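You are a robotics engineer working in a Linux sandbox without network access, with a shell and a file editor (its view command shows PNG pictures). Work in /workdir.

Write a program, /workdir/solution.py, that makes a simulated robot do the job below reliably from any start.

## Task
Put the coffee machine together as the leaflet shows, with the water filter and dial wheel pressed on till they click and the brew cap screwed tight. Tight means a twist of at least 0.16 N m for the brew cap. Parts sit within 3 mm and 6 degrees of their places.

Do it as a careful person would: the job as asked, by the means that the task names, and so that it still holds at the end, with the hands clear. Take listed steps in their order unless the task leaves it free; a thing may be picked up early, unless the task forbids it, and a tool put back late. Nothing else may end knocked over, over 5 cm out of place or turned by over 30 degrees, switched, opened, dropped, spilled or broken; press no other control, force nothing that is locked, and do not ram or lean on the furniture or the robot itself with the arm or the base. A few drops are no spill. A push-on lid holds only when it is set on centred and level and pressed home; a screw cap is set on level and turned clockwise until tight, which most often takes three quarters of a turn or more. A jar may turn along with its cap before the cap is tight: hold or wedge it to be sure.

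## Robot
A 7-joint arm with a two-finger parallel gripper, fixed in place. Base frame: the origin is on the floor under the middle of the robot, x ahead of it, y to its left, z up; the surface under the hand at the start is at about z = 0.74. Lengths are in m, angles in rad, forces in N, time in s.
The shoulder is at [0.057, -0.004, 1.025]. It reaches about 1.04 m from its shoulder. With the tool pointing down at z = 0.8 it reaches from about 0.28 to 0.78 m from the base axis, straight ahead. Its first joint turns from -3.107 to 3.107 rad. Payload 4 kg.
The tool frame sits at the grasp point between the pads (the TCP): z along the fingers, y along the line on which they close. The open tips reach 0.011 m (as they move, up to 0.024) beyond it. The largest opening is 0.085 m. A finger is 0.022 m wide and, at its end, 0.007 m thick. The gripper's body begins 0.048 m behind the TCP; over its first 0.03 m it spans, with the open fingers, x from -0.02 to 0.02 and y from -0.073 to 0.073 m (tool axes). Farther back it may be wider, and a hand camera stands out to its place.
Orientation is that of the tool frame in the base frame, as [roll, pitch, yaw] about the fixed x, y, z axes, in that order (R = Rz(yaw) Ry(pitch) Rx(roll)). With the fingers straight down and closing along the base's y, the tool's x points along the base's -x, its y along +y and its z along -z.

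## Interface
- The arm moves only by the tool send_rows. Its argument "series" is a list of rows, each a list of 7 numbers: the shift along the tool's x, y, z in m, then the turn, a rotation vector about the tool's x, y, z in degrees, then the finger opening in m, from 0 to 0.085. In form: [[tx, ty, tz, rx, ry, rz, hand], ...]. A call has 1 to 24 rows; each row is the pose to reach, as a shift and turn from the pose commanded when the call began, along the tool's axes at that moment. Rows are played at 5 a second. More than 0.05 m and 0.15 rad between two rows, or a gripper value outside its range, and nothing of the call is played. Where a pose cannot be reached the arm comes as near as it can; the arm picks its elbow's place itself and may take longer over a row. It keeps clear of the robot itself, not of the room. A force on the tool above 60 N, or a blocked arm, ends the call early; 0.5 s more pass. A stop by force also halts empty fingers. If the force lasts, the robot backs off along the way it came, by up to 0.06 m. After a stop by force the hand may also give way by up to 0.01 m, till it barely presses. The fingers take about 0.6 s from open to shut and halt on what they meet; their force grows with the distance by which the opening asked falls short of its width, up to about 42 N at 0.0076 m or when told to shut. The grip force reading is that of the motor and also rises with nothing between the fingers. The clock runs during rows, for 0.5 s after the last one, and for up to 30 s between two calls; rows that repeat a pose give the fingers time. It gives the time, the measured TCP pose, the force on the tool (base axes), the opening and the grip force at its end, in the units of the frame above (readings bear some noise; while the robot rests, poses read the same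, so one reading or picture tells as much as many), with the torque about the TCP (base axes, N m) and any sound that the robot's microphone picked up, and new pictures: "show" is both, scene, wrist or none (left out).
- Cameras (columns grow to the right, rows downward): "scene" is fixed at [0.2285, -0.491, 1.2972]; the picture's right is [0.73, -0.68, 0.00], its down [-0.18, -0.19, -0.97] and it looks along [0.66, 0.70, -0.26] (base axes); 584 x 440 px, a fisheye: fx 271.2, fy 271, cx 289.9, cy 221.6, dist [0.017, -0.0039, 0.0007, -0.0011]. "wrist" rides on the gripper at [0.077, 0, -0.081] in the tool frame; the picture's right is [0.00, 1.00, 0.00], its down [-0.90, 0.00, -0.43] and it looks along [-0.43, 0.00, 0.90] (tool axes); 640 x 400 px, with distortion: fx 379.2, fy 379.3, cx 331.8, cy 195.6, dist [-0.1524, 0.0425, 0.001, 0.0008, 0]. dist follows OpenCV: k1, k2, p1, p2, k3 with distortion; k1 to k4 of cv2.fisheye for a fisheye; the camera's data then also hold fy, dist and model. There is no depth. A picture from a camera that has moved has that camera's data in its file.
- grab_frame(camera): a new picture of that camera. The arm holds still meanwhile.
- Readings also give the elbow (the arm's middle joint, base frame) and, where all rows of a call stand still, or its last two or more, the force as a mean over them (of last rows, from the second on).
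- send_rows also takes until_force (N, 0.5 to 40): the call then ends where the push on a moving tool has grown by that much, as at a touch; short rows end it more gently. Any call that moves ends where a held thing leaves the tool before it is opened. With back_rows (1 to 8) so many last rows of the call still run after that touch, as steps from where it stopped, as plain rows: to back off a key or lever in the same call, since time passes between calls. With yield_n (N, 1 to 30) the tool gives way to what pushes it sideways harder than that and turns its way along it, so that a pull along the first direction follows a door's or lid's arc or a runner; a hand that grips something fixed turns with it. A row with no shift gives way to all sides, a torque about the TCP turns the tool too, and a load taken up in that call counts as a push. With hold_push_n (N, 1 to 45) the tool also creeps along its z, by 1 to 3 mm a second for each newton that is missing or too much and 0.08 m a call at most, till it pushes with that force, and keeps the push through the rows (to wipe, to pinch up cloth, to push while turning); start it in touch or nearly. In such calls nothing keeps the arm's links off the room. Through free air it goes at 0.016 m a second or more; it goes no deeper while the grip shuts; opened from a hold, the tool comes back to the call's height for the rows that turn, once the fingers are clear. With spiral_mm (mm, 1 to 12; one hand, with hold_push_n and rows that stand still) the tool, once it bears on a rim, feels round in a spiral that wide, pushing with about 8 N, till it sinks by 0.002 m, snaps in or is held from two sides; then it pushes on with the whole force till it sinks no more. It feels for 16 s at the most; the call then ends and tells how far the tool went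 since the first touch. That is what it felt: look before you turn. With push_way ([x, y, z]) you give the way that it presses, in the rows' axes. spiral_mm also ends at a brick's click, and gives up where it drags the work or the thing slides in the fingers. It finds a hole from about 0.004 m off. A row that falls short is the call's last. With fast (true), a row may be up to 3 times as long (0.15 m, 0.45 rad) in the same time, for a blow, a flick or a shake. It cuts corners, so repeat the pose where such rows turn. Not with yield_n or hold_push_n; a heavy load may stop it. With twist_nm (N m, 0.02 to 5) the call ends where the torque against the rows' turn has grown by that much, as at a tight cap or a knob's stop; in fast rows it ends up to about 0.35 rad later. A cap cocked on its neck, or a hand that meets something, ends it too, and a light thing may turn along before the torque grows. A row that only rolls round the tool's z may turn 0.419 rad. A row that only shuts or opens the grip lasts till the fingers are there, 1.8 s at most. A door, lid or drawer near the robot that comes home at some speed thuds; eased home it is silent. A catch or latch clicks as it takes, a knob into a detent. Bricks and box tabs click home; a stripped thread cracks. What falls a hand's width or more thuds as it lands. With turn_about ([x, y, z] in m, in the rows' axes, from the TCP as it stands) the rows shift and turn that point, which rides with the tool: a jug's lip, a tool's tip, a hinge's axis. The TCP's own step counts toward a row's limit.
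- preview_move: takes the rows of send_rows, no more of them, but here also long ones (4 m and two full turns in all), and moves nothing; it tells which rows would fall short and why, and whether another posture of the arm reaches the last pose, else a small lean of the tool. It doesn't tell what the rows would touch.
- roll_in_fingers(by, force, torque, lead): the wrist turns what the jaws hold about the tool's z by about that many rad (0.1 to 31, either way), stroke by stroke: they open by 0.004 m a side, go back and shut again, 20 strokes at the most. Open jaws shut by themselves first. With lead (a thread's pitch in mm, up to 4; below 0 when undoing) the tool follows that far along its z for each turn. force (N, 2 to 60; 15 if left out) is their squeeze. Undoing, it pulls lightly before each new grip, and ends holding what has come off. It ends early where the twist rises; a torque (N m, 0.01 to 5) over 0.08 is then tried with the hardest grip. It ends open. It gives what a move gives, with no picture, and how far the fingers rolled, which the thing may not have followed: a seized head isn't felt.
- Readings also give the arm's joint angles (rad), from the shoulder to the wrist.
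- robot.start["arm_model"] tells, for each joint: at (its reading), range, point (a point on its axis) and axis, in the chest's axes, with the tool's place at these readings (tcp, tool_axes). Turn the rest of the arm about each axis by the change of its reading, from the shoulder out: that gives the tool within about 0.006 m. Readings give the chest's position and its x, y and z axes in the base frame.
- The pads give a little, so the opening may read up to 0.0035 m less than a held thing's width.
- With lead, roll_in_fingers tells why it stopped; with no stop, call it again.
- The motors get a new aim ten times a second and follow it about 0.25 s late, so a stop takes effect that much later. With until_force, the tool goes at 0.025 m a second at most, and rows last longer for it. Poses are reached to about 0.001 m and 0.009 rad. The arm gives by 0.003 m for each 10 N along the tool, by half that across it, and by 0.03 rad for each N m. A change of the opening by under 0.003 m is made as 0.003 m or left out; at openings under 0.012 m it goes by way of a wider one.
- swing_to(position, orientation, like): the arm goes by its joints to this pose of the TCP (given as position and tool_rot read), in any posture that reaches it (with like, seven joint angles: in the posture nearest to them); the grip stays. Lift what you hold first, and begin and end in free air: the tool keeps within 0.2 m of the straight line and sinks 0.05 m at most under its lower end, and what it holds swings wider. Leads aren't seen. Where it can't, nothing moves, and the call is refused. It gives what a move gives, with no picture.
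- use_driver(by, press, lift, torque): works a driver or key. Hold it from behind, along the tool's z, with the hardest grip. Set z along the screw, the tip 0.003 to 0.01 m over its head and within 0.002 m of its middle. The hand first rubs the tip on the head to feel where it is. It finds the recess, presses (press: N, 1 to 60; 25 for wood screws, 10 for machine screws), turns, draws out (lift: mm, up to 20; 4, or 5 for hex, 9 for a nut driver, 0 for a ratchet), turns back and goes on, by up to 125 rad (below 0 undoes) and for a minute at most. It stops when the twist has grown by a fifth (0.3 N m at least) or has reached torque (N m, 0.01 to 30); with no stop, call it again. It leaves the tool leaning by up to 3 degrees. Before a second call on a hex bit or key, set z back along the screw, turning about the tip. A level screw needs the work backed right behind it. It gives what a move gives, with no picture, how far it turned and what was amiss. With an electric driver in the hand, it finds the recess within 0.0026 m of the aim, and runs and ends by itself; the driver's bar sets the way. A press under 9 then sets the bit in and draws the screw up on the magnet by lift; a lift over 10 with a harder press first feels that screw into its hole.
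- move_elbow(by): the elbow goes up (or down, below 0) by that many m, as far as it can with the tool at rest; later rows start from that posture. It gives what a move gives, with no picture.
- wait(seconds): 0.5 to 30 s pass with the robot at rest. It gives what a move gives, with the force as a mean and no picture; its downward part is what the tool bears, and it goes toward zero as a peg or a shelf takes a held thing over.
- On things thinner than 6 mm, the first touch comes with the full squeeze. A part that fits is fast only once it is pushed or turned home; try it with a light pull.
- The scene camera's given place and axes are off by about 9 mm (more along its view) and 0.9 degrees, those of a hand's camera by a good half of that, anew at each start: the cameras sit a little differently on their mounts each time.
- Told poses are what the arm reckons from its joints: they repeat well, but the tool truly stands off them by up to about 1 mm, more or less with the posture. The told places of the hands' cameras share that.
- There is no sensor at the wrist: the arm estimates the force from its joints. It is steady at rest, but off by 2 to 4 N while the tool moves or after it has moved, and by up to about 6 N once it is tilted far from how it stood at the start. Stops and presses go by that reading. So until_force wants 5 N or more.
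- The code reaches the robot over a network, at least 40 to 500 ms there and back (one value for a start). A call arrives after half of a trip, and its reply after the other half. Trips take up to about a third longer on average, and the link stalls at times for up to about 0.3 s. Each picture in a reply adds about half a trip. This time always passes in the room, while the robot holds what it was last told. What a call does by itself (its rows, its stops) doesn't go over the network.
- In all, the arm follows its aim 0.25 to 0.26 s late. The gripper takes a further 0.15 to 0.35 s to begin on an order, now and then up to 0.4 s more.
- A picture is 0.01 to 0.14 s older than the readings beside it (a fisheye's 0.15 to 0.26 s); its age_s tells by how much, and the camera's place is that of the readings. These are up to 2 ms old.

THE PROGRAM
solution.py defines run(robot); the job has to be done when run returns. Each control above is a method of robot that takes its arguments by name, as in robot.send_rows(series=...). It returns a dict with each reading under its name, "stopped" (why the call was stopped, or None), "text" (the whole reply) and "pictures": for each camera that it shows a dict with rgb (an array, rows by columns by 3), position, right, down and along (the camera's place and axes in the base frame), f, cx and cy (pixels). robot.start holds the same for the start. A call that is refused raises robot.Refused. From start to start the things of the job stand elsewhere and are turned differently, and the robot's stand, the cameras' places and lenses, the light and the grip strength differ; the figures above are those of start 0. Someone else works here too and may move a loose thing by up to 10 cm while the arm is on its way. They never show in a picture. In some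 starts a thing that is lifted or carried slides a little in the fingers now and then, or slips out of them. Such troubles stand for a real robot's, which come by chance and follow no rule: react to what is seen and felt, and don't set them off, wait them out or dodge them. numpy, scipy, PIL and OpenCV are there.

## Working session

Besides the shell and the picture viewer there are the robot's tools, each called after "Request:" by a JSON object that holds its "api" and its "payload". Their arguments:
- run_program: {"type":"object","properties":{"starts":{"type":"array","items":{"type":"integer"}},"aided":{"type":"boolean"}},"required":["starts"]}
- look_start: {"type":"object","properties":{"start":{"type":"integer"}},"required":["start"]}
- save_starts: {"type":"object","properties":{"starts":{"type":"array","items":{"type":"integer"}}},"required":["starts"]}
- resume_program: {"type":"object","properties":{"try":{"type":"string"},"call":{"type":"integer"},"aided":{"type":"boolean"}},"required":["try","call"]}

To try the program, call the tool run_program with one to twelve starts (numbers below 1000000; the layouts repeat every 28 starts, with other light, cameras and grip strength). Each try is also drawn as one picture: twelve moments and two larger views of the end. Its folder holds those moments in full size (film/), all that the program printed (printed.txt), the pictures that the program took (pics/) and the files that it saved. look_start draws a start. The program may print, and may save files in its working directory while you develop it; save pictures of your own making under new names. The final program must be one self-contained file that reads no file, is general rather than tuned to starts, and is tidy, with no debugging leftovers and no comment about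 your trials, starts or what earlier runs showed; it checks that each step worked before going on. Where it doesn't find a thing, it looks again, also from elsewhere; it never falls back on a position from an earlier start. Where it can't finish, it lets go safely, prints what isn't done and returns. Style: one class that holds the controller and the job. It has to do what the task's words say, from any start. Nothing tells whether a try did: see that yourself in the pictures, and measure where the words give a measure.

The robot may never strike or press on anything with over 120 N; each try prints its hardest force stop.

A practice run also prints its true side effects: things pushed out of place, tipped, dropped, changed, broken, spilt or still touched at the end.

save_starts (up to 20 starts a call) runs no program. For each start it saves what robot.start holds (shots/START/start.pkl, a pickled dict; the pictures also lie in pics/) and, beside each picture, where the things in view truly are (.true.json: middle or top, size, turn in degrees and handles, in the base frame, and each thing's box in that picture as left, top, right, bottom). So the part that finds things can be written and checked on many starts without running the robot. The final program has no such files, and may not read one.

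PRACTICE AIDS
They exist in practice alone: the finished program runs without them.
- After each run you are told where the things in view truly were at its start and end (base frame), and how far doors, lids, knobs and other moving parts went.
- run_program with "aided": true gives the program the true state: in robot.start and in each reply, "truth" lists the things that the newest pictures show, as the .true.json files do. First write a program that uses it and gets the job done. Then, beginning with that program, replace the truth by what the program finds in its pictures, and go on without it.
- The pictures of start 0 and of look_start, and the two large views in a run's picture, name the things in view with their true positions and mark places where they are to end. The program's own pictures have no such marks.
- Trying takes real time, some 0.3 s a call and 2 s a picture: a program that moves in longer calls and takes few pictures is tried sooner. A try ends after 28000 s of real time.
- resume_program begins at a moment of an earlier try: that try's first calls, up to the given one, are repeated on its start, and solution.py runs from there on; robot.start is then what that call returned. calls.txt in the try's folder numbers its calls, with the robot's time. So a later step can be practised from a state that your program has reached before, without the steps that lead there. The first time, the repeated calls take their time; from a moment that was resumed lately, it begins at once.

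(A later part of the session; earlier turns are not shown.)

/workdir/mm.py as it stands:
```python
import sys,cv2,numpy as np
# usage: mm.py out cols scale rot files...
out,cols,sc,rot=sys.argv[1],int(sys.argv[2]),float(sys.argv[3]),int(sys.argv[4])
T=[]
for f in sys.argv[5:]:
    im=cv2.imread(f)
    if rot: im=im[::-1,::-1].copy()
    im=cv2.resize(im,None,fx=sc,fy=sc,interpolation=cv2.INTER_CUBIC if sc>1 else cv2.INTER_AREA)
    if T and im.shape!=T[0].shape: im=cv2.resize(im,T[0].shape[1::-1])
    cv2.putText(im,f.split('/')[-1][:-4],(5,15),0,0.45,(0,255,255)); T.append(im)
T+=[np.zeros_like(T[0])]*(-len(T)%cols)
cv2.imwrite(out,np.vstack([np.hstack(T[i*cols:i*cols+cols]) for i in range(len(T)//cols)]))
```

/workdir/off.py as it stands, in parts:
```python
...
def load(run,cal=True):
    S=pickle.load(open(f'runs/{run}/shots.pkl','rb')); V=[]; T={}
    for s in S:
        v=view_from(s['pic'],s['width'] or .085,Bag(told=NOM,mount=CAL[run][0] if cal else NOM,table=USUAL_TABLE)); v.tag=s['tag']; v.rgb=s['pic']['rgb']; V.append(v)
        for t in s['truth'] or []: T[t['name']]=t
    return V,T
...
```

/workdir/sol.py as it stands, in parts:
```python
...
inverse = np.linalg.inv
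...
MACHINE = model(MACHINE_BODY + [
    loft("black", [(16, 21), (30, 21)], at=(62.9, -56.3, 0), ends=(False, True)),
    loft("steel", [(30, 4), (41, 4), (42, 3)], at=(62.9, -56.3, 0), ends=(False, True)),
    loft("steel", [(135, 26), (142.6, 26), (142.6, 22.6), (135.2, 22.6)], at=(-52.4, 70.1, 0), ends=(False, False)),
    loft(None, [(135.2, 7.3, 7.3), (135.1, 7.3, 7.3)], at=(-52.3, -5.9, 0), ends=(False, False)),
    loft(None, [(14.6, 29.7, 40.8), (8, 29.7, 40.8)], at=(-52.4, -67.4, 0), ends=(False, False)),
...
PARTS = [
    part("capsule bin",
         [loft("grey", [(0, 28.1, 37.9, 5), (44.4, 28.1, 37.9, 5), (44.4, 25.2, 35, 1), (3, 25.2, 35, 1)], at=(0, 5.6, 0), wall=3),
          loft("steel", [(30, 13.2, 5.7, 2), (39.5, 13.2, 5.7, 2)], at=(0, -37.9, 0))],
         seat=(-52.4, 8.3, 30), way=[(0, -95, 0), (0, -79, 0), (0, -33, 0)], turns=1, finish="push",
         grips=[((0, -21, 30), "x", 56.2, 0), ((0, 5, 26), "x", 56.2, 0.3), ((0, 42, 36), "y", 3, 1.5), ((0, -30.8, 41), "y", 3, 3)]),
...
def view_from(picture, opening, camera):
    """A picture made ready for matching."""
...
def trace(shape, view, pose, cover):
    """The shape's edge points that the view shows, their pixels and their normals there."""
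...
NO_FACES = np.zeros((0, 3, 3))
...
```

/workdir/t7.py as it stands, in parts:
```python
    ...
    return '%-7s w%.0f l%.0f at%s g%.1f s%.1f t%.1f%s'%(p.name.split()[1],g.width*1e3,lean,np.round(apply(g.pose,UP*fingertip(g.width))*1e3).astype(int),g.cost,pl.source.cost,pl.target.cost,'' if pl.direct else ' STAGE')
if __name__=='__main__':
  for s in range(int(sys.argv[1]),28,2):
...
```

Request:
{"api": "run_program", "payload": {"starts": [0,2,3], "aided": true}}

```text
start 0: the program ran to its end; ended at 101 s after 48 calls; force stops 0; side effects: none; picture: runs/009_start0/film.png
truly, at the start (base frame, m): coffee machine middle [0.426, -0.056, 0.811], turned -71.0 degrees; capsule bin middle [0.395, 0.453, 0.762], turned 109.0 degrees; drip cup middle [0.442, 0.184, 0.756], turned -113.0 degrees; drip grid middle [0.448, 0.316, 0.747], turned 79.0 degrees; water tank middle [0.503, -0.27, 0.797], turned 11.0 degrees; tank lid middle [0.47, -0.477, 0.752], turned 119.0 degrees; brew chamber middle [0.612, 0.344, 0.764], turned -76.0 degrees; coffee capsule middle [0.315, 0.149, 0.755], turned 47.0 degrees; coffee spout middle [0.587, -0.385, 0.756], turned 112.0 degrees; water filter middle [0.315, -0.28, 0.758], turned -76.0 degrees; brew cap middle [0.653, 0.116, 0.766], turned 59.0 degrees; dial wheel middle [0.495, -0.387, 0.749], turned 15.0 degrees; leaflet middle [0.81, 0.222, 0.873], turned -91.0 degrees
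truly, at the end (base frame, m): coffee machine middle [0.426, -0.056, 0.811], turned -71.0 degrees; capsule bin middle [0.364, 0.503, 0.762], turned 105.0 degrees; drip cup middle [0.442, 0.184, 0.756], turned -113.0 degrees; drip grid middle [0.448, 0.316, 0.747], turned 79.0 degrees; water tank middle [0.503, -0.27, 0.797], turned 11.0 degrees; tank lid middle [0.47, -0.477, 0.752], turned 119.0 degrees; brew chamber middle [0.612, 0.344, 0.764], turned -76.0 degrees; coffee capsule middle [0.315, 0.149, 0.755], turned 47.0 degrees; coffee spout middle [0.587, -0.385, 0.756], turned 112.0 degrees; water filter middle [0.315, -0.28, 0.758], turned -76.0 degrees; brew cap middle [0.653, 0.116, 0.766], turned 59.0 degrees; dial wheel middle [0.495, -0.387, 0.749], turned 15.0 degrees

start 2: the program ran to its end; ended at 433 s after 209 calls; force stops 0; side effects: coffee dial is still touched; picture: runs/009_start2/film.png
truly, at the start (base frame, m): coffee machine middle [0.463, -0.083, 0.811], turned -90.0 degrees; capsule bin middle [0.346, 0.097, 0.762], turned 118.0 degrees; drip cup middle [0.611, 0.341, 0.756], turned -16.0 degrees; drip grid middle [0.388, 0.228, 0.747], turned -20.0 degrees; water tank middle [0.599, -0.312, 0.797], turned -5.0 degrees; tank lid middle [0.58, -0.417, 0.752], turned 150.0 degrees; brew chamber middle [0.692, -0.053, 0.764], turned 136.0 degrees; coffee capsule middle [0.31, 0.273, 0.755], turned 119.0 degrees; coffee spout middle [0.306, -0.105, 0.756], turned 14.0 degrees; water filter middle [0.632, -0.18, 0.758], turned -96.0 degrees; brew cap middle [0.554, 0.16, 0.766], turned 59.0 degrees; dial wheel middle [0.337, -0.334, 0.749], turned -116.0 degrees
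truly, at the end (base frame, m): coffee machine middle [0.463, -0.083, 0.811], turned -90.0 degrees; capsule bin middle [0.472, -0.031, 0.79], turned -91.0 degrees; drip cup middle [0.396, -0.031, 0.763], turned -91.0 degrees; drip grid middle [0.396, -0.031, 0.78], turned -92.0 degrees; water tank middle [0.599, -0.312, 0.797], turned -5.0 degrees; tank lid middle [0.58, -0.417, 0.752], turned 150.0 degrees; brew chamber middle [0.692, -0.053, 0.764], turned 136.0 degrees; coffee capsule middle [0.31, 0.273, 0.755], turned 119.0 degrees; coffee spout middle [0.306, -0.105, 0.756], turned 14.0 degrees; water filter middle [0.632, -0.18, 0.758], turned -96.0 degrees; brew cap middle [0.554, 0.16, 0.766], turned 59.0 degrees; dial wheel middle [0.408, -0.145, 0.795], turned -115.0 degrees

start 3: the program crashed; ended at 94 s after 46 calls; force stops 0; side effects: none; picture: runs/009_start3/film.png
truly, at the start (base frame, m): coffee machine middle [0.34, 0.408, 0.811], turned -42.0 degrees; capsule bin middle [0.035, 0.515, 0.762], turned 66.0 degrees; drip cup middle [0.173, 0.49, 0.756], turned -18.0 degrees; drip grid middle [0.0, 0.649, 0.747], turned -34.0 degrees; water tank middle [0.603, 0.398, 0.797], turned -150.0 degrees; tank lid middle [0.688, 0.098, 0.752], turned -179.0 degrees; coffee capsule middle [0.239, 0.708, 0.755], turned -166.0 degrees; coffee spout middle [0.473, 0.28, 0.756], turned -112.0 degrees; water filter middle [0.538, 0.218, 0.758], turned -125.0 degrees; brew cap middle [0.134, 0.631, 0.766], turned -26.0 degrees; dial wheel middle [0.619, 0.274, 0.749], turned -9.0 degrees
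truly, at the end (base frame, m): coffee machine middle [0.34, 0.408, 0.811], turned -42.0 degrees; capsule bin middle [0.035, 0.515, 0.762], turned 66.0 degrees; drip cup middle [0.173, 0.49, 0.756], turned -18.0 degrees; drip grid middle [0.0, 0.649, 0.747], turned -34.0 degrees; water tank middle [0.603, 0.398, 0.797], turned -150.0 degrees; tank lid middle [0.688, 0.098, 0.752], turned -179.0 degrees; coffee capsule middle [0.239, 0.708, 0.755], turned -166.0 degrees; coffee spout middle [0.473, 0.28, 0.756], turned -112.0 degrees; water filter middle [0.538, 0.218, 0.758], turned -125.0 degrees; brew cap middle [0.134, 0.631, 0.766], turned -26.0 degrees; dial wheel middle [0.619, 0.274, 0.749], turned -9.0 degrees; leaflet middle [0.431, 0.781, 0.873], turned -45.0 degrees
dling of the above exception, another exception occurred:

Traceback (most recent call last):
  File "solution.py", line 9, in run
    try: B.fit_part(part)
         ~~~~~~~~~~^^^^^^
  File "/workdir/wrap.py", line 87, in fit_part
    s.save(part.name); return super().fit_part(part,*a,**k)
                              ~~~~~~~~~~~~~~~~^^^^^^^^^^^^^
  File "/workdir/sol.py", line 1115, in fit_part
    self.locate(part)
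    ~~~~~~~~~~~^^^^^^
  File "/workdir/wrap.py", line 63, in locate
    r=super().locate(part,*a,**k); log('located',part.name,f(s.places[part.name][:3,3],d=0),s.terr(part,s.places[part.name])); return r
  File "/workdir/sol.py", line 899, in locate
    found = self.refit_loose(part, self.places[part.name], self.inspect(part, self.places[part.name]), 4 * MM)
                                                           ~~~~~~~~~~~~^^^^^^^^^^^^^^^^^^^^^^^^^^^^^^
  File "/workdir/sol.py", line 886, in inspect
    return [self.look(target, side, 40 * DEG, 0.28), self.look(target, bearing + (side - bearing) / 2, 0, 0.3)]
                                                     ~~~~~~~~~^^^^^^^^^^^^^^^^^^^^^^^^^^^^^^^^^^^^^^^^^^^^^^^^
  File "/workdir/sol.py", line 790, in look
    self.go(tool)
    ~~~~~~~^^^^^^
  File "/workdir/sol.py", line 715, in go
    self.swing(way_down[0] if piece == pieces else self.rise(tool_at(self.arm, joints), load)[-1], joints)
    ~~~~~~~~~~^^^^^^^^^^^^^^^^^^^^^^^^^^^^^^^^^^^^^^^^^^^^^^^^^^^^^^^^^^^^^^^^^^^^^^^^^^^^^^^^^^^^^^^^^^^^
  File "/workdir/sol.py", line 724, in swing
    return self.move(goal, step=0.035)
           ~~~~~~~~~^^^^^^^^^^^^^^^^^^
  File "/workdir/sol.py", line 679, in move
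    if self.follow(poses[1:], **guards):
       ~~~~~~~~~~~^^^^^^^^^^^^^^^^^^^^^
  File "/workdir/sol.py", line 671, in follow
    if self.take(self.robot.send_rows(series=rows, **guards)):
                 ~~~~~~~~~~~~~~~~~~~~^^^^^^^^^^^^^^^^^^^^^^^
  File "/workdir/wrap.py", line 22, in call
    try: r=getattr(s.robot,name)(**kw)
           ~~~~~~~~~~~~~~~~~~~~~^^^^^^
Refused: row 1 steps farther than a row can; nothing moved
```

```bash
cd /workdir && for s in 0 2 3; do echo "--- $s"; cut -c1-220 runs/009_start$s/log.txt; done; tail -12 runs/009_start3/replies.txt | cut -c1-600
```

```text
--- 0
   2     5   > grab_frame stopped=None {'taken': ''} F None
   4     8   > grab_frame stopped=None {'taken': ''} F None
   6    11   > grab_frame stopped=None {'taken': ''} F None
   8    14   > grab_frame stopped=None {'taken': ''} F None
  10    17   > grab_frame stopped=None {'taken': ''} F None
  12    22   > grab_frame stopped=None {'taken': ''} F None
  14    26   > grab_frame stopped=None {'taken': ''} F None
  16    29   > grab_frame stopped=None {'taken': ''} F None
  18    34   > grab_frame stopped=None {'taken': ''} F None
  18    34 machine [426.7 -55.3 740.0][0.0 0.0 -70.5] err [-0.4 0.9 0.0][0.0 0.0 0.5] mount [6.9 -0.1 -5.2][-0.2 0.1 -0.4]
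  21    49   > grab_frame stopped=None {'taken': ''} F None
  22    52   > send_rows stopped=None {"joints allow a turn about the tool's z of": [5.061, -1.396]} F [-0.6, 1.2, -0.2]
  23    52   > grab_frame stopped=None {'taken': ''} F None
  24    54   > send_rows stopped=None {"joints allow a turn about the tool's z of": [5.061, -1.396]} F [0.6, 0.2, 0.7]
  25    54   > grab_frame stopped=None {'taken': ''} F None
  26    57   > send_rows stopped=None {"joints allow a turn about the tool's z of": [5.061, -1.571]} F [-1.3, -0.3, -2.5]
  27    57   > grab_frame stopped=None {'taken': ''} F None
  28    60   > send_rows stopped=None {"joints allow a turn about the tool's z of": [5.061, -1.571]} F [-1.0, -0.8, -1.8]
  29    60   > grab_frame stopped=None {'taken': ''} F None
  30    63   > send_rows stopped=None {"joints allow a turn about the tool's z of": [5.061, -1.571]} F [1.2, 0.0, 1.5]
  31    63   > grab_frame stopped=None {'taken': ''} F None
  32    66   > send_rows stopped=None {"joints allow a turn about the tool's z of": [5.061, -1.571]} F [-1.2, -1.2, 0.9]
  33    66   > grab_frame stopped=None {'taken': ''} F None
  34    68   > send_rows stopped=None {"joints allow a turn about the tool's z of": [5.061, -1.571]} F [-1.3, 0.0, -1.4]
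  35    68   > grab_frame stopped=None {'taken': ''} F None
  35    68 survey () {} missing []
  35    68 == STATE capsule bin
  36    79   > send_rows stopped=None {"joints allow a turn about the tool's z of": [5.061, -1.571]} F [-1.5, -0.2, -1.5]
  38    84   > send_rows stopped=None {"joints allow a turn about the tool's z of": [4.014, -2.443]} F [-0.8, 1.7, -0.4]
  39    84   > grab_frame stopped=None {'taken': ''} F None
  40    85   > send_rows stopped=None {"joints allow a turn about the tool's z of": [4.014, -2.269]} F [-0.5, 1.5, 0.3]
  42    90   > send_rows stopped=None {"joints allow a turn about the tool's z of": [4.538, -3.491]} F [1.5, -0.2, -0.7]
  43    90   > grab_frame stopped=None {'taken': ''} F None
  43    90 located capsule bin [395 454 740] err[0.0 0.5 0.2] yaw0.6 tilt0
  43    90 plan w56 lean-0 at[-0 -21 18] g0.0 s0.0 t2.4 2s
  44    93   > send_rows stopped=None {"joints allow a turn about the tool's z of": [4.538, -3.491]} F [1.5, -0.1, -0.8]
  45    94   > send_rows stopped=None {"joints allow a turn about the tool's z of": [4.538, -3.491]} F [-1.4, -0.5, -1.6]
  47   101   > send_rows stopped=None {"joints allow a turn about the tool's z of": [3.142, -4.189]} F [-0.3, -0.1, 0.1]
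  48   101   > grab_frame stopped=None {'taken': ''} F None
  48   101 !! TROUBLE it is no longer where it was in pick < pick < fit_part
  48   101 == STATE trouble
  48   101 == STATE end
--- 2
   2    14   > grab_frame stopped=None {'taken': ''} F None
   3    17   > send_rows stopped=None {"joints allow a turn about the tool's z of": [5.236, -2.269]} F [-1.0, -0.3, 1.3]
   4    17   > grab_frame stopped=None {'taken': ''} F None
   6    20   > grab_frame stopped=None {'taken': ''} F None
   8    23   > grab_frame stopped=None {'taken': ''} F None
   9    26   > send_rows stopped=None {"joints allow a turn about the tool's z of": [4.887, -1.571]} F [-1.8, -0.6, 2.6]
  10    26   > grab_frame stopped=None {'taken': ''} F None
  12    31   > grab_frame stopped=None {'taken': ''} F None
  14    35   > grab_frame stopped=None {'taken': ''} F None
  16    37   > grab_frame stopped=None {'taken': ''} F None
  18    42   > grab_frame stopped=None {'taken': ''} F None
  18    42 machine [464.3 -83.3 740.0][-0.0 -0.0 -90.7] err [0.3 1.3 0.0][0.0 0.0 -0.7] mount [-0.9 -2.0 -3.7][0.3 -0.0 0.6]
  21    57   > grab_frame stopped=None {'taken': ''} F None
  22    60   > send_rows stopped=None {"joints allow a turn about the tool's z of": [5.061, -1.396]} F [-1.7, -2.3, 2.5]
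  23    60   > grab_frame stopped=None {'taken': ''} F None
  24    63   > send_rows stopped=None {"joints allow a turn about the tool's z of": [5.061, -1.396]} F [-1.4, -0.7, 1.8]
  25    63   > grab_frame stopped=None {'taken': ''} F None
  26    66   > send_rows stopped=None {"joints allow a turn about the tool's z of": [5.061, -1.571]} F [-1.7, -1.4, 3.5]
  27    66   > grab_frame stopped=None {'taken': ''} F None
  28    68   > send_rows stopped=None {"joints allow a turn about the tool's z of": [5.061, -1.571]} F [-2.0, -1.2, 0.8]
  29    68   > grab_frame stopped=None {'taken': ''} F None
  30    71   > send_rows stopped=None {"joints allow a turn about the tool's z of": [5.061, -1.571]} F [-0.3, 0.2, 2.6]
  31    71   > grab_frame stopped=None {'taken': ''} F None
  32    74   > send_rows stopped=None {"joints allow a turn about the tool's z of": [5.061, -1.571]} F [-1.3, -0.2, 1.1]
  33    74   > grab_frame stopped=None {'taken': ''} F None
  34    77   > send_rows stopped=None {"joints allow a turn about the tool's z of": [5.061, -1.571]} F [-1.4, 0.0, 1.1]
  35    77   > grab_frame stopped=None {'taken': ''} F None
  35    77 survey () {} missing []
  35    77 == STATE capsule bin
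  36    88   > send_rows stopped=None {"joints allow a turn about the tool's z of": [5.061, -1.571]} F [-1.4, 0.0, 1.0]
  38    96   > send_rows stopped=None {"joints allow a turn about the tool's z of": [3.316, -5.585]} F [-0.1, -1.5, 1.5]
  39    96   > grab_frame stopped=None {'taken': ''} F None
  40    98   > send_rows stopped=None {"joints allow a turn about the tool's z of": [2.443, -5.585]} F [-1.7, 0.5, 2.4]
  42   102   > send_rows stopped=None {"joints allow a turn about the tool's z of": [1.571, -4.538]} F [-2.9, -1.5, 1.4]
  43   102   > grab_frame stopped=None {'taken': ''} F None
  43   102 located capsule bin [346 97 740] err[-0.2 -0.3 0.2] yaw-0.2 tilt0
  43   102 plan w56 lean5 at[-0 -20 18] g0.0 s0.1 t1.4 1s
  44   105   > send_rows stopped=None {"joints allow a turn about the tool's z of": [1.571, -4.538]} F [-3.0, -1.5, 1.3]
  45   106   > send_rows stopped=None {"joints allow a turn about the tool's z of": [1.745, -4.538]} F [-2.5, -2.3, 1.4]
  47   113   > send_rows stopped=None {"joints allow a turn about the tool's z of": [4.538, -4.189]} F [-3.8, -0.1, 1.8]
  48   113   > grab_frame stopped=None {'taken': ''} F None
  49   114   > send_rows stopped=None {"joints allow a turn about the tool's z of": [4.538, -4.189]} F [-1.9, -0.3, 3.8]
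  50   116   > send_rows stopped=None {"joints allow a turn about the tool's z of": [4.363, -4.189]} F [-4.0, -0.6, 2.7]
  51   118   > send_rows stopped=None {"joints allow a turn about the tool's z of": [4.363, -4.189]} F [-4.0, -0.4, 2.9]
  52   119   > send_rows stopped=None {"joints allow a turn about the tool's z of": [4.363, -4.189]} F [-5.0, -0.7, 3.0]
  53   120   > send_rows stopped=None {"joints allow a turn about the tool's z of": [4.363, -4.189]} F [-4.0, -1.2, 2.6]
  54   122   > send_rows stopped=None {"joints allow a turn about the tool's z of": [4.363, -4.189]} F [-4.6, -0.9, 5.2]
  55   123   > send_rows stopped=None {"joints allow a turn about the tool's z of": [4.363, -4.189]} F [-1.9, -0.2, 0.6]
  55   123 picked width 56.1 force 40.7
  56   125   > send_rows stopped=None {"joints allow a turn about the tool's z of": [3.316, -2.967]} F [-1.8, -0.9, 0.3]
  59   137   > send_rows stopped=None {"joints allow a turn about the tool's z of": [1.396, -5.411]} F [-1.4, -1.8, 1.9]
  60   137   > grab_frame stopped=None {'taken': ''} F None
  60   137   load moved [-1.4 -0.1 -0.4] [-0.2 0.1 0.1] e0.62 c0.94 n179 err[2.1 -0.1 0.7] yaw0.1 tilt0
  60   137   machine seen [0.8 0.1 0.5][0.0 -0.0 -0.0]
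  61   139   > send_rows stopped=None {"joints allow a turn about the tool's z of": [1.396, -5.585]} F [-2.9, -0.6, 0.4]
  62   140   > send_rows stopped=None {"joints allow a turn about the tool's z of": [1.396, -5.411]} F [-3.1, -1.2, -0.1]
  63   141   > send_rows stopped=None {"joints allow a turn about the tool's z of": [1.396, -5.585]} F [-2.7, -0.3, -0.7]
  64   142   > send_rows stopped=None {"joints allow a turn about the tool's z of": [1.396, -5.411]} F [-3.8, -1.0, 0.2]
  65   148   > send_rows stopped=None {"joints allow a turn about the tool's z of": [1.222, -5.585]} F [-3.2, 1.5, 0.1]
  66   149   > send_rows stopped=None {"joints allow a turn about the tool's z of": [1.222, -5.585]} F [-2.9, 1.8, 0.6]
  66   149   advance short -1.5 off [1.5 0.0 0.0] F [-2.9 1.8 0.6]
  66   149   letgo at [0.7 -31.6 0.4][-0.3 0.0 -0.1] F [-2.9 1.8 0.6]
  67   150   > send_rows stopped=None {"joints allow a turn about the tool's z of": [1.222, -5.585]} F [-2.0, 0.0, 1.8]
  68   152   > send_rows stopped=None {"joints allow a turn about the tool's z of": [1.222, -5.76]} F [-2.3, -0.4, 1.4]
  69   153   > send_rows stopped=None {"joints allow a turn about the tool's z of": [1.571, -5.76]} F [-2.9, -2.3, 0.8]
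  70   155   > send_rows stopped=None {"joints allow a turn about the tool's z of": [1.571, -5.76]} F [-3.0, -2.4, 0.8]
  71   157   > send_rows stopped=None {"joints allow a turn about the tool's z of": [1.222, -5.585]} F [-2.7, -0.6, 2.6]
  72   160   > send_rows stopped=None {"joints allow a turn about the tool's z of": [1.222, -5.76]} F [-1.9, -1.2, 0.6]
  73   161   > send_rows stopped=None {"joints allow a turn about the tool's z of": [1.222, -5.76]} F [-7.3, -2.4, 2.4]
  73   161   advance short 1.7 off [-1.7 -0.2 0.3] F [-7.3 -2.4 2.4]
  74   162   > send_rows stopped=None {"joints allow a turn about the tool's z of": [1.222, -5.76]} F [-1.8, -1.6, 1.7]
  75   164   > send_rows stopped=None {"joints allow a turn about the tool's z of": [1.396, -5.76]} F [-3.2, -0.2, 1.9]
  76   164   > grab_frame stopped=None {'taken': ''} F None
  76   164   machine seen [0.3 -0.7 0.3][0.0 0.0 -0.0]
  76   164   check capsule bin [0.0 -1.0 -1.9][-0.0 -0.1 0.1] e0.61 c0.94 n27 True TRUE c[-52 9 50] exp[-52 8 52] ft[28 73] yaw-1 tilt0
  76   164 == STATE drip cup
  77   166   > send_rows stopped=None {"joints allow a turn about the tool's z of": [1.396, -5.76]} F [-3.2, 0.2, 2.1]
  78   167   > send_rows stopped=None {"joints allow a turn about the tool's z of": [1.396, -5.934]} F [-2.6, -0.9, 1.8]
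  82   177   > send_rows stopped=None {"joints allow a turn about the tool's z of": [1.92, -4.887]} F [0.1, 0.3, 2.3]
  83   177   > grab_frame stopped=None {'taken': ''} F None
  84   178   > send_rows stopped=None {"joints allow a turn about the tool's z of": [1.745, -4.712]} F [-0.3, -0.7, 2.1]
  86   182   > send_rows stopped=None {"joints allow a turn about the tool's z of": [3.316, -4.189]} F [-2.4, -1.6, 1.5]
  87   182   > grab_frame stopped=None {'taken': ''} F None
  87   182 located drip cup [611 341 740] err[0.4 -0.5 -0.3] yaw-0.3 tilt0
  87   182 plan w58 lean-0 at[0 20 14] g0.4 s0.1 t1.2 3s
  88   187   > send_rows stopped=None {"joints allow a turn about the tool's z of": [3.316, -4.189]} F [-2.5, -1.7, 1.4]
  89   188   > send_rows stopped=None {"joints allow a turn about the tool's z of": [3.316, -4.189]} F [-4.1, -0.1, 1.2]
  91   196   > send_rows stopped=None {"joints allow a turn about the tool's z of": [1.047, -5.934]} F [-1.8, -0.4, 3.2]
  92   196   > grab_frame stopped=None {'taken': ''} F None
  93   197   > send_rows stopped=None {"joints allow a turn about the tool's z of": [1.047, -5.934]} F [-2.8, -0.9, 1.7]
  94   200   > send_rows stopped=None {"joints allow a turn about the tool's z of": [1.047, -5.934]} F [-2.7, -0.2, 2.7]
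  95   201   > send_rows stopped=None {"joints allow a turn about the tool's z of": [1.047, -5.934]} F [-2.7, 0.0, 3.0]
  96   202   > send_rows stopped=None {"joints allow a turn about the tool's z of": [1.047, -5.934]} F [-1.7, -0.1, 2.7]
  97   203   > send_rows stopped=None {"joints allow a turn about the tool's z of": [1.047, -5.934]} F [-1.6, -0.1, 2.7]
  98   205   > send_rows stopped=None {"joints allow a turn about the tool's z of": [1.047, -5.934]} F [-1.0, -0.2, 2.6]
  99   207   > send_rows stopped=None {"joints allow a turn about the tool's z of": [1.047, -5.934]} F [-0.4, -0.5, -0.2]
  99   207 picked width 58.1 force 40.3
 100   209   > send_rows stopped=None {"joints allow a turn about the tool's z of": [0.698, -5.76]} F [-1.0, -0.7, 1.0]
 103   227   > send_rows stopped=None {"joints allow a turn about the tool's z of": [6.283, -1.222]} F [-1.7, 0.8, 1.0]
 104   227   > grab_frame stopped=None {'taken': ''} F None
 104   227   load moved [0.6 0.1 2.9] [-0.2 4.0 0.0] e0.47 c0.73 n170 err[1.1 0.3 -1.4] yaw0.2 tilt3
 104   227   machine seen [0.7 -0.1 0.5][-0.0 -0.0 -0.0]
 105   228   > send_rows stopped=None {"joints allow a turn about the tool's z of": [6.283, -1.222]} F [-1.9, 0.6, 2.0]
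 106   228   > grab_frame stopped=None {'taken': ''} F None
 106   228   load moved [-1.6 -0.6 1.0] [0.0 0.0 -0.0] e0.40 c0.77 n169 err[3.5 0.1 -2.7] yaw0.3 tilt1
 106   228   machine seen [0.7 -0.1 0.2][0.0 0.0 -0.1]
 107   231   > send_rows stopped=None {"joints allow a turn about the tool's z of": [6.283, -1.047]} F [-3.5, -1.2, 0.8]
 108   232   > send_rows stopped=None {"joints allow a turn about the tool's z of": [6.283, -1.047]} F [-4.0, -1.1, 0.9]
 109   234   > send_rows stopped=None {"joints allow a turn about the tool's z of": [6.283, -1.047]} F [-4.0, -1.0, 0.8]
 110   235   > send_rows stopped=None {"joints allow a turn about the tool's z of": [6.283, -1.047]} F [-2.5, -0.6, 1.6]
 111   237   > send_rows stopped=None {"joints allow a turn about the tool's z of": [6.283, -1.222]} F [-0.1, -1.0, 3.6]
 111   237   advance short -1.4 off [0.7 -0.1 -1.4] F [-0.1 -1.0 3.6]
 111   237   letgo at [0.9 0.7 -1.2][0.6 0.2 -180.0] F [-0.1 -1.0 3.6]
 112   239   > send_rows stopped=None {"joints allow a turn about the tool's z of": [6.283, -1.222]} F [-1.7, 0.1, 2.5]
 113   241   > send_rows stopped=None {"joints allow a turn about the tool's z of": [6.283, -1.222]} F [-3.2, -0.7, 3.2]
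 114   241   > grab_frame stopped=None {'taken': ''} F None
 114   241   machine seen [0.5 -0.2 0.1][0.0 0.0 -0.0]
 114   241   check drip cup [-0.6 -0.8 -0.3][0.1 0.2 -0.0] e0.58 c0.94 n407 True TRUE c[-53 -67 23] exp[-52 -67 24] ft[7 39] yaw0 tilt0
 114   241 == STATE drip grid
 115   243   > send_rows stopped=None {"joints allow a turn about the tool's z of": [6.283, -1.222]} F [-3.1, -0.7, 3.2]
 116   244   > send_rows stopped=None {"joints allow a turn about the tool's z of": [6.109, -1.396]} F [-0.8, -0.9, 1.8]
 119   257   > send_rows stopped=None {"joints allow a turn about the tool's z of": [3.142, -4.712]} F [-3.1, 0.9, 1.8]
< truncated lines 167-177 >
...=None {"joints allow a turn about the tool's z of": [1.571, -6.283]} F [-1.9, -0.4, 2.3]
 131   278   > send_rows stopped=None {"joints allow a turn about the tool's z of": [1.571, -6.283]} F [-2.6, -1.2, 2.5]
 132   280   > send_rows stopped=None {"joints allow a turn about the tool's z of": [1.571, -6.283]} F [-2.2, -1.5, 2.4]
 133   281   > send_rows stopped=None {"joints allow a turn about the tool's z of": [1.571, -6.283]} F [-2.1, -1.3, 2.0]
 134   282   > send_rows stopped=None {"joints allow a turn about the tool's z of": [1.571, -6.283]} F [-1.5, -1.2, 1.6]
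 135   284   > send_rows stopped=None {"joints allow a turn about the tool's z of": [1.571, -6.283]} F [-1.4, -1.2, 1.6]
 136   285   > send_rows stopped=None {"joints allow a turn about the tool's z of": [1.571, -6.283]} F [-1.4, -1.0, 1.5]
 136   285 picked width 57.8 force 40.6
 137   287   > send_rows stopped=None {"joints allow a turn about the tool's z of": [0.698, -6.283]} F [-2.4, -1.6, 0.7]
 139   293   > send_rows stopped=None {"joints allow a turn about the tool's z of": [1.222, -6.283]} F [-2.5, -0.6, 2.3]
 140   293   > grab_frame stopped=None {'taken': ''} F None
 140   293   load moved [1.5 0.7 -2.3] [0.0 0.2 0.0] e0.95 c0.40 n764 err[0.3 0.5 2.0] yaw-0.7 tilt0
 140   293   machine seen [0.7 0.0 0.2][-0.0 -0.0 -0.0]
 141   296   > send_rows stopped=None {"joints allow a turn about the tool's z of": [1.222, -6.283]} F [-3.0, 1.1, 1.3]
 142   297   > send_rows stopped=None {"joints allow a turn about the tool's z of": [1.222, -6.283]} F [-3.2, 1.1, 1.5]
 143   298   > send_rows stopped=None {"joints allow a turn about the tool's z of": [1.222, -6.283]} F [-2.1, 1.7, 1.4]
 144   300   > send_rows stopped=None {"joints allow a turn about the tool's z of": [1.222, -6.283]} F [-1.8, 1.3, 1.3]
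 145   301   > send_rows stopped=stopped in row 4: the force on the tool changed by as much as was asked; the commanded pose now lies on the ro {"joints allow a turn about the tool's z of": [1.222, -6.283], 'stopped in r
 145   301   advance short 7.1 off [0.7 -0.1 7.1] F [-3.3 0.8 2.6]
 146   319   > send_rows stopped=None {"joints allow a turn about the tool's z of": [1.222, -6.283], 'the tool went since the first touch': [-0.0021, 0.0, 0.0001]} F [4.5, 0.2, 8.5]
 146   319   press 9 {'spiral_mm': 4} moved [-2.9 -0.2 -5.1] F [4.5 0.2 8.5] clicks 0
 146   319   letgo at [0.8 -2.0 2.2][0.3 -0.1 178.6] F [4.5 0.2 8.5]
 147   321   > send_rows stopped=None {"joints allow a turn about the tool's z of": [1.222, -6.283]} F [-1.0, -0.2, 2.9]
 148   322   > send_rows stopped=None {"joints allow a turn about the tool's z of": [1.222, -6.283]} F [-2.7, 0.6, 4.4]
 149   322   > grab_frame stopped=None {'taken': ''} F None
 149   322   machine seen [0.8 -0.5 0.1][0.0 -0.0 -0.0]
 149   322   check drip grid [0.3 -1.5 2.0][-0.7 0.2 -1.3] e0.95 c0.42 n824 True TRUE c[-52 -67 40] exp[-52 -67 40] ft[33 47] yaw-2 tilt0
 149   322 == STATE dial wheel
 150   324   > send_rows stopped=None {"joints allow a turn about the tool's z of": [1.222, -6.283]} F [-2.7, 0.6, 4.4]
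 151   326   > send_rows stopped=None {"joints allow a turn about the tool's z of": [1.396, -6.109]} F [-0.3, -0.2, 1.6]
 154   334   > send_rows stopped=None {"joints allow a turn about the tool's z of": [2.793, -5.411]} F [-0.3, -1.9, 3.4]
 155   334   > grab_frame stopped=None {'taken': ''} F None
 156   335   > send_rows stopped=None {"joints allow a turn about the tool's z of": [2.269, -5.411]} F [-3.4, -0.5, 2.4]
 158   339   > send_rows stopped=None {"joints allow a turn about the tool's z of": [3.316, -5.236]} F [-1.5, 0.0, -0.2]
 159   339   > grab_frame stopped=None {'taken': ''} F None
 159   339 located dial wheel [338 -333 740] err[0.9 0.6 0.5] tilt0
 159   339 plan w32 lean-0 at[0 -0 8] g0.4 s0.3 t0.3 5s
 160   346   > send_rows stopped=None {"joints allow a turn about the tool's z of": [3.316, -5.236]} F [-1.4, 0.0, -0.3]
 161   347   > send_rows stopped=None {"joints allow a turn about the tool's z of": [1.92, -5.236]} F [-3.8, 0.1, 0.4]
 163   360   > send_rows stopped=None {"joints allow a turn about the tool's z of": [6.283, -1.571]} F [-2.5, -0.6, 0.9]
 164   360   > grab_frame stopped=None {'taken': ''} F None
 165   361   > send_rows stopped=None {"joints allow a turn about the tool's z of": [6.283, -1.571]} F [-2.6, -1.1, 2.2]
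 166   364   > send_rows stopped=None {"joints allow a turn about the tool's z of": [6.283, -1.571]} F [-2.6, -0.2, 3.2]
 167   365   > send_rows stopped=None {"joints allow a turn about the tool's z of": [6.283, -1.571]} F [-2.9, -0.1, 3.1]
 168   366   > send_rows stopped=None {"joints allow a turn about the tool's z of": [6.283, -1.571]} F [-2.2, 0.2, 3.5]
 169   367   > send_rows stopped=None {"joints allow a turn about the tool's z of": [6.283, -1.571]} F [-1.8, 0.1, 2.4]
 170   369   > send_rows stopped=None {"joints allow a turn about the tool's z of": [6.283, -1.571]} F [-2.3, -0.1, 2.0]
 171   371   > send_rows stopped=None {"joints allow a turn about the tool's z of": [6.283, -1.571]} F [-3.6, -0.7, -1.1]
 171   371 picked width 32.0 force 40.7
 172   374   > send_rows stopped=None {"joints allow a turn about the tool's z of": [6.283, -2.269]} F [-1.1, -0.9, 0.7]
 173   374   > grab_frame stopped=None {'taken': ''} F None
 173   374   load moved [-1.1 0.4 -1.3] [-0.0 -0.1 0.0] e0.52 c0.68 n68 err[0.0 -1.2 1.0] tilt0
 173   374   machine seen [0.2 1.3 0.5][0.0 -0.0 0.0]
 174   376   > send_rows stopped=None {"joints allow a turn about the tool's z of": [6.283, -2.269]} F [-0.9, 0.4, 1.9]
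 175   377   > send_rows stopped=None {"joints allow a turn about the tool's z of": [6.283, -2.269]} F [-0.7, 0.3, 3.3]
 176   378   > send_rows stopped=None {"joints allow a turn about the tool's z of": [6.283, -2.269]} F [-1.1, 0.0, 2.9]
 177   379   > send_rows stopped=None {"joints allow a turn about the tool's z of": [6.283, -2.269]} F [-1.4, -0.2, 3.5]
 178   382   > send_rows stopped=None {"joints allow a turn about the tool's z of": [6.283, -2.269]} F [-4.0, -1.6, 8.3]
 178   382   advance short 1.8 off [-0.6 -0.8 1.8] F [-4.0 -1.6 8.3]
 179   384   > send_rows stopped=None {"joints allow a turn about the tool's z of": [6.283, -2.269]} F [-5.0, -1.2, 13.3]
 179   384   press 14 {} moved [0.0 0.0 -0.1] F [-5.0 -1.2 13.3] clicks 0
 180   386   > send_rows stopped=None {"joints allow a turn about the tool's z of": [6.283, -2.269], 'heard': 'snap'} F [-8.1, -1.4, 22.9]
 180   386   press 22 {} moved [-0.1 -0.1 -1.1] F [-8.1 -1.4 22.9] clicks 0
 181   388   > send_rows stopped=None {"joints allow a turn about the tool's z of": [6.283, -2.269]} F [-8.4, 0.3, 29.0]
 181   388   press 30 {} moved [-0.1 -0.1 -0.9] F [-8.4 0.3 29.0] clicks 0
 182   390   > send_rows stopped=None {"joints allow a turn about the tool's z of": [6.283, -2.269]} F [-10.9, 2.4, 38.6]
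 182   390   press 38 {} moved [0.0 0.1 -7.5] F [-10.9 2.4 38.6] clicks 0
 183   393   > send_rows stopped=None {"joints allow a turn about the tool's z of": [6.283, -2.269], 'heard': 'pop'} F [-2.0, -0.3, 1.0]
 184   394   > send_rows stopped=None {"joints allow a turn about the tool's z of": [6.283, -2.269]} F [-2.9, 0.6, 0.6]
 185   394   > grab_frame stopped=None {'taken': ''} F None
 185   394   load moved [-0.7 0.2 -8.0] [-0.0 -0.2 -0.0] e0.51 c0.72 n64 err[0.4 -1.8 0.3] tilt0
 185   394   machine seen [0.9 1.0 0.1][-0.0 -0.0 0.3]
 186   395   > send_rows stopped=None {"joints allow a turn about the tool's z of": [6.283, -2.269]} F [-1.9, -0.9, 2.6]
 187   395   > grab_frame stopped=None {'taken': ''} F None
 187   395   load moved [0.2 -0.0 -0.3] [-0.0 -0.1 -0.0] e0.51 c0.68 n63 err[0.9 -1.3 0.0] tilt0
 187   395   machine seen [0.7 1.1 0.4][-0.0 -0.0 0.2]
 188   397   > send_rows stopped=None {"joints allow a turn about the tool's z of": [6.283, -2.269]} F [-0.5, -0.6, 2.8]
 189   398   > send_rows stopped=None {"joints allow a turn about the tool's z of": [6.283, -2.269]} F [-0.4, 0.1, 1.7]
 190   399   > send_rows stopped=None {"joints allow a turn about the tool's z of": [6.283, -2.269]} F [0.0, -0.1, 1.7]
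 191   400   > send_rows stopped=None {"joints allow a turn about the tool's z of": [6.283, -2.269]} F [0.0, 0.0, 1.6]
 192   402   > send_rows stopped=None {"joints allow a turn about the tool's z of": [6.283, -2.269]} F [-3.7, -0.2, 6.8]
 192   402   advance short 1.7 off [-0.6 -0.4 1.7] F [-3.7 -0.2 6.8]
 193   405   > send_rows stopped=None {"joints allow a turn about the tool's z of": [6.283, -2.269]} F [-5.2, 0.5, 13.7]
 193   405   press 14 {} moved [0.0 0.0 -0.1] F [-5.2 0.5 13.7] clicks 0
 194   407   > send_rows stopped=None {"joints allow a turn about the tool's z of": [6.283, -2.269]} F [-7.1, 0.4, 21.7]
 194   407   press 22 {} moved [-0.2 0.2 -1.1] F [-7.1 0.4 21.7] clicks 0
 195   409   > send_rows stopped=None {"joints allow a turn about the tool's z of": [6.283, -2.269]} F [-8.6, 0.9, 28.7]
 195   409   press 30 {} moved [0.0 0.0 -0.1] F [-8.6 0.9 28.7] clicks 0
 196   411   > send_rows stopped=None {"joints allow a turn about the tool's z of": [6.283, -2.269]} F [-10.2, 1.7, 37.8]
 196   411   press 38 {} moved [0.0 0.0 0.0] F [-10.2 1.7 37.8] clicks 0
 197   413   > send_rows stopped=None {"joints allow a turn about the tool's z of": [6.283, -2.269]} F [-1.4, 1.7, 2.0]
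 198   414   > send_rows stopped=None {"joints allow a turn about the tool's z of": [6.283, -2.269]} F [-1.9, -0.2, 2.6]
 199   414   > grab_frame stopped=None {'taken': ''} F None
 199   414   load moved [0.0 0.0 0.0] [0.0 -0.1 -0.0] e0.50 c0.66 n63 err[0.9 -1.2 1.1] tilt0
 199   414   machine seen [0.8 0.9 0.3][-0.1 -0.0 0.3]
 200   416   > send_rows stopped=None {"joints allow a turn about the tool's z of": [6.283, -2.269]} F [-0.6, -0.5, 1.6]
 201   417   > send_rows stopped=None {"joints allow a turn about the tool's z of": [6.283, -2.269]} F [-0.7, -1.3, 2.1]
 202   418   > send_rows stopped=None {"joints allow a turn about the tool's z of": [6.283, -2.269]} F [-0.3, -1.6, 1.1]
 203   419   > send_rows stopped=None {"joints allow a turn about the tool's z of": [6.283, -2.269]} F [-0.4, -1.9, 1.5]
 204   422   > send_rows stopped=None {"joints allow a turn about the tool's z of": [6.283, -2.269]} F [-2.5, -0.7, 8.3]
 204   422   advance short 1.8 off [-0.3 -0.2 1.8] F [-2.5 -0.7 8.3]
 205   424   > send_rows stopped=None {"joints allow a turn about the tool's z of": [6.283, -2.269]} F [-2.9, -1.3, 13.0]
 205   424   press 14 {} moved [0.0 0.0 0.0] F [-2.9 -1.3 13.0] clicks 0
 206   426   > send_rows stopped=None {"joints allow a turn about the tool's z of": [6.283, -2.269]} F [-5.5, 1.2, 20.6]
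 206   426   press 22 {} moved [-0.3 0.0 -1.2] F [-5.5 1.2 20.6] clicks 0
 207   428   > send_rows stopped=None {"joints allow a turn about the tool's z of": [6.283, -2.269]} F [-7.4, 2.1, 30.0]
 207   428   press 30 {} moved [0.0 0.0 0.0] F [-7.4 2.1 30.0] clicks 0
 208   430   > send_rows stopped=None {"joints allow a turn about the tool's z of": [6.283, -2.269]} F [-8.1, 1.7, 36.7]
 208   430   press 38 {} moved [0.0 0.1 -0.1] F [-8.1 1.7 36.7] clicks 0
 209   433   > send_rows stopped=None {"joints allow a turn about the tool's z of": [6.283, -2.269]} F [-1.2, -0.7, 1.6]
 209   433 !! TROUBLE it would not go in in insert < fit_part < fit_part
 209   433 == STATE trouble
 209   433 == STATE end
--- 3
   2     4   > grab_frame stopped=None {'taken': ''} F None
   3     8   > send_rows stopped=None {"joints allow a turn about the tool's z of": [5.061, -1.396]} F [0.2, -1.2, -0.4]
   4     8   > grab_frame stopped=None {'taken': ''} F None
   6    11   > grab_frame stopped=None {'taken': ''} F None
   7    13   > send_rows stopped=None {"joints allow a turn about the tool's z of": [5.236, -1.396]} F [0.1, -1.7, 0.4]
   8    13   > grab_frame stopped=None {'taken': ''} F None
  10    16   > grab_frame stopped=None {'taken': ''} F None
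  12    20   > grab_frame stopped=None {'taken': ''} F None
  13    22   > send_rows stopped=None {"joints allow a turn about the tool's z of": [5.236, -1.571]} F [-0.5, -0.8, -1.3]
  14    22   > grab_frame stopped=None {'taken': ''} F None
  16    28   > grab_frame stopped=None {'taken': ''} F None
  18    31   > grab_frame stopped=None {'taken': ''} F None
  19    34   > send_rows stopped=None {"joints allow a turn about the tool's z of": [2.269, -4.887]} F [-0.2, -2.5, -0.6]
  20    34   > grab_frame stopped=None {'taken': ''} F None
  22    39   > grab_frame stopped=None {'taken': ''} F None
  22    39 machine [340.8 409.3 740.0][0.0 0.0 -42.4] err [-0.3 1.5 0.0][0.0 0.0 -0.4] mount [2.3 2.3 6.2][-0.1 0.1 0.3]
  25    54   > grab_frame stopped=None {'taken': ''} F None
  26    56   > send_rows stopped=None {"joints allow a turn about the tool's z of": [5.061, -1.396]} F [-0.4, -2.0, -1.0]
  27    56   > grab_frame stopped=None {'taken': ''} F None
  28    59   > send_rows stopped=None {"joints allow a turn about the tool's z of": [5.061, -1.571]} F [-0.3, -1.6, 0.9]
  29    59   > grab_frame stopped=None {'taken': ''} F None
  30    62   > send_rows stopped=None {"joints allow a turn about the tool's z of": [5.061, -1.571]} F [-0.2, -2.2, -1.0]
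  31    62   > grab_frame stopped=None {'taken': ''} F None
  32    65   > send_rows stopped=None {"joints allow a turn about the tool's z of": [5.061, -1.571]} F [0.6, -2.5, -1.9]
  33    65   > grab_frame stopped=None {'taken': ''} F None
  34    68   > send_rows stopped=None {"joints allow a turn about the tool's z of": [5.061, -1.571]} F [0.7, -2.2, -0.4]
  35    68   > grab_frame stopped=None {'taken': ''} F None
  36    70   > send_rows stopped=None {"joints allow a turn about the tool's z of": [5.061, -1.571]} F [1.2, -0.4, 0.1]
  37    70   > grab_frame stopped=None {'taken': ''} F None
  38    73   > send_rows stopped=None {"joints allow a turn about the tool's z of": [2.269, -1.571]} F [0.9, -1.7, -0.7]
  39    73   > grab_frame stopped=None {'taken': ''} F None
  39    73 survey () {} missing []
  39    73 == STATE capsule bin
  40    84   > send_rows stopped=None {"joints allow a turn about the tool's z of": [2.269, -1.571]} F [1.0, -1.8, -0.8]
  42    93   > send_rows stopped=None {"joints allow a turn about the tool's z of": [2.618, -4.014]} F [1.2, -1.7, -1.0]
  43    93   > grab_frame stopped=None {'taken': ''} F None
  44    94   > send_rows stopped=None {"joints allow a turn about the tool's z of": [2.443, -4.014]} F [0.6, -1.5, -0.7]
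  45    94 REFUSED swing_to it found no way there; nothing moved
  46    94 REFUSED send_rows row 1 steps farther than a row can; nothing moved
t: 94.2
position: [0.0984, 0.572, 0.965]
tool_rot: [-3.141, 0.383, 0.691]
force: [0.6, -1.5, -0.7]
moment: [0.26, 0.2, -0.1]
width: 0.0853
grasp_force: 0.2
joint angles: [1.374, 0.956, -0.003, 0.663, -0.243, 1.817, -0.709]
elbow: [0.1331, 0.3361, 1.2669]
joints allow a turn about the tool's z of: [2.443, -4.014]
chest position: [-0.0001, -0.0, 1.0248]
chest axes: [[1.0, 0.0, 0.0], [0.0, 1.0, 0.0], [0.0, 0.0, 1.0]]
```

```bash
cd /workdir && grep -A14 -E '^#(145|146|180) ' runs/009_start2/replies.txt | grep -vE '^(chest|elbow|joint|t:|width|grasp)' | cut -c1-420; python3 mm.py a.png 2 1 0 runs/009_start2/pics/*{060,104,140,173}*wrist.png 2>&1 | tail -1; ls runs/009_start2/pics | tail -22 | tr '\n' ' '
```

```text
#145 send_rows {'series': '6 rows last [0.0003, -0.0005, 0.0097, 0.0072, -0.1238, -0.0069, 0.0]', 'until_force': 10}
position: [0.3997, -0.0315, 0.8098]
tool_rot: [-3.14, 0.012, 3.131]
force: [-3.3, 0.8, 2.6]
moment: [-0.11, -0.37, 0.23]
stopped in row 4: the force on the tool changed by as much as was asked; the commanded pose now lies on the row's line, as far along as the tool got
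#146 send_rows {'series': '8 rows last [0.0, 0.0, 0.0, 0.0, 0.0, -0.0, 0.0]', 'hold_push_n': 9, 'push_way': [0.011999712000740289, 0.0015925382466759378, 0.9999267325717468], 'spiral_mm': 4}
position: [0.3968, -0.0317, 0.8047]
tool_rot: [3.138, 0.005, 3.106]
force: [4.5, 0.2, 8.5]
mean force: [-1.55, 0.39, 8.73]
moment: [0.01, -0.09, 0.51]
the tool went since the first touch: [-0.0021, 0.0, 0.0001]
--
#180 send_rows {'series': '8 rows last [0.0, 0.0, 0.0, -0.0, -0.0, -0.0, 0.0]', 'hold_push_n': 22, 'push_way': [-0.003999989333075201, -0.0015926401751743086, 0.9999907316816865]}
position: [0.4075, -0.1456, 0.8018]
tool_rot: [3.141, -0.002, 1.562]
force: [-8.1, -1.4, 22.9]
mean force: [-7.29, -0.99, 21.03]
moment: [-0.12, 0.02, 0.04]
heard: snap

153_wrist.json 153_wrist.png 159_wrist.json 159_wrist.png 171_wrist.json 171_wrist.png 181_wrist.json 181_wrist.png 187_wrist.json 187_wrist.png 192_wrist.json 192_wrist.png 198_wrist.json 198_wrist.png 207_wrist.json 207_wrist.png 220_wrist.json 220_wrist.png 222_wrist.json 222_wrist.png 235_wrist.json 235_wrist.png 
```

```bash
cd /workdir && cat > vw.py <<'EOF'
from sol import *
import pickle,sys,glob
P={p.name:p for p in PARTS}
def ld(run,n):
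    d=Bag(**pickle.load(open(f'runs/{run}/view{n}.pkl','rb'))); d.view=view_from(d.pic,d.width,d.camera); d.T={t['name']:t for t in d.truth or []}; return d
def ns(run): return sorted(int(f.split('view')[-1][:-4]) for f in glob.glob(f'runs/{run}/view*.pkl'))
def tone(im,g=.6):
    im=im.astype(np.float32)/255; im=im/np.percentile(im,99.7); return (np.clip(im,0,1)**g*255).astype(np.uint8)
def draw(d,sc=1,items=None,crop=None,label=''):
    im=cv2.resize(tone(d.pic['rgb'][...,::-1]),None,fx=sc,fy=sc,interpolation=cv2.INTER_CUBIC); v=d.view
    if items is None:
        items=[(MACHINE,v.from_base@d.machine,(0,255,0))] if d.machine is not None else []
        items+=[(P[n].shape,v.from_base@d.machine@P[n].seat,(255,255,0)) for n in d.seated]
        if d.held: items.append((P[d.held[0]].shape,inverse(d.camera.mount)@d.held[1],(0,0,255)))
    for shape,pose,c in items:
        for p in trace(shape,v,pose,NO_FACES)[1]: cv2.circle(im,tuple(((p+.5)*sc-.5).round().astype(int)),0 if sc<2 else 1,c,-1)
    if crop: x,y,w,h=[int(k*sc) for k in crop]; im=im[y:y+h,x:x+w]
    im=im[::-1,::-1].copy(); cv2.putText(im,label,(5,15),0,.5,(0,255,255)); return im
def mont(T,cols,out='a.png'):
    T=list(T)+[np.zeros_like(T[0])]*(-len(T)%cols)
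    cv2.imwrite(out,np.vstack([np.hstack(T[i*cols:i*cols+cols]) for i in range(len(T)//cols)]))
if __name__=='__main__':
    run,cols,sc=sys.argv[1],int(sys.argv[2]),float(sys.argv[3]); plain=sys.argv[4]=='p'
    mont([draw(ld(run,int(n)),sc,[] if plain else None,label=n) for n in sys.argv[5:]],cols)
EOF
python3 vw.py 009_start2 2 1 o 60 104 140 173 76 149
```

```text
(no output)
```

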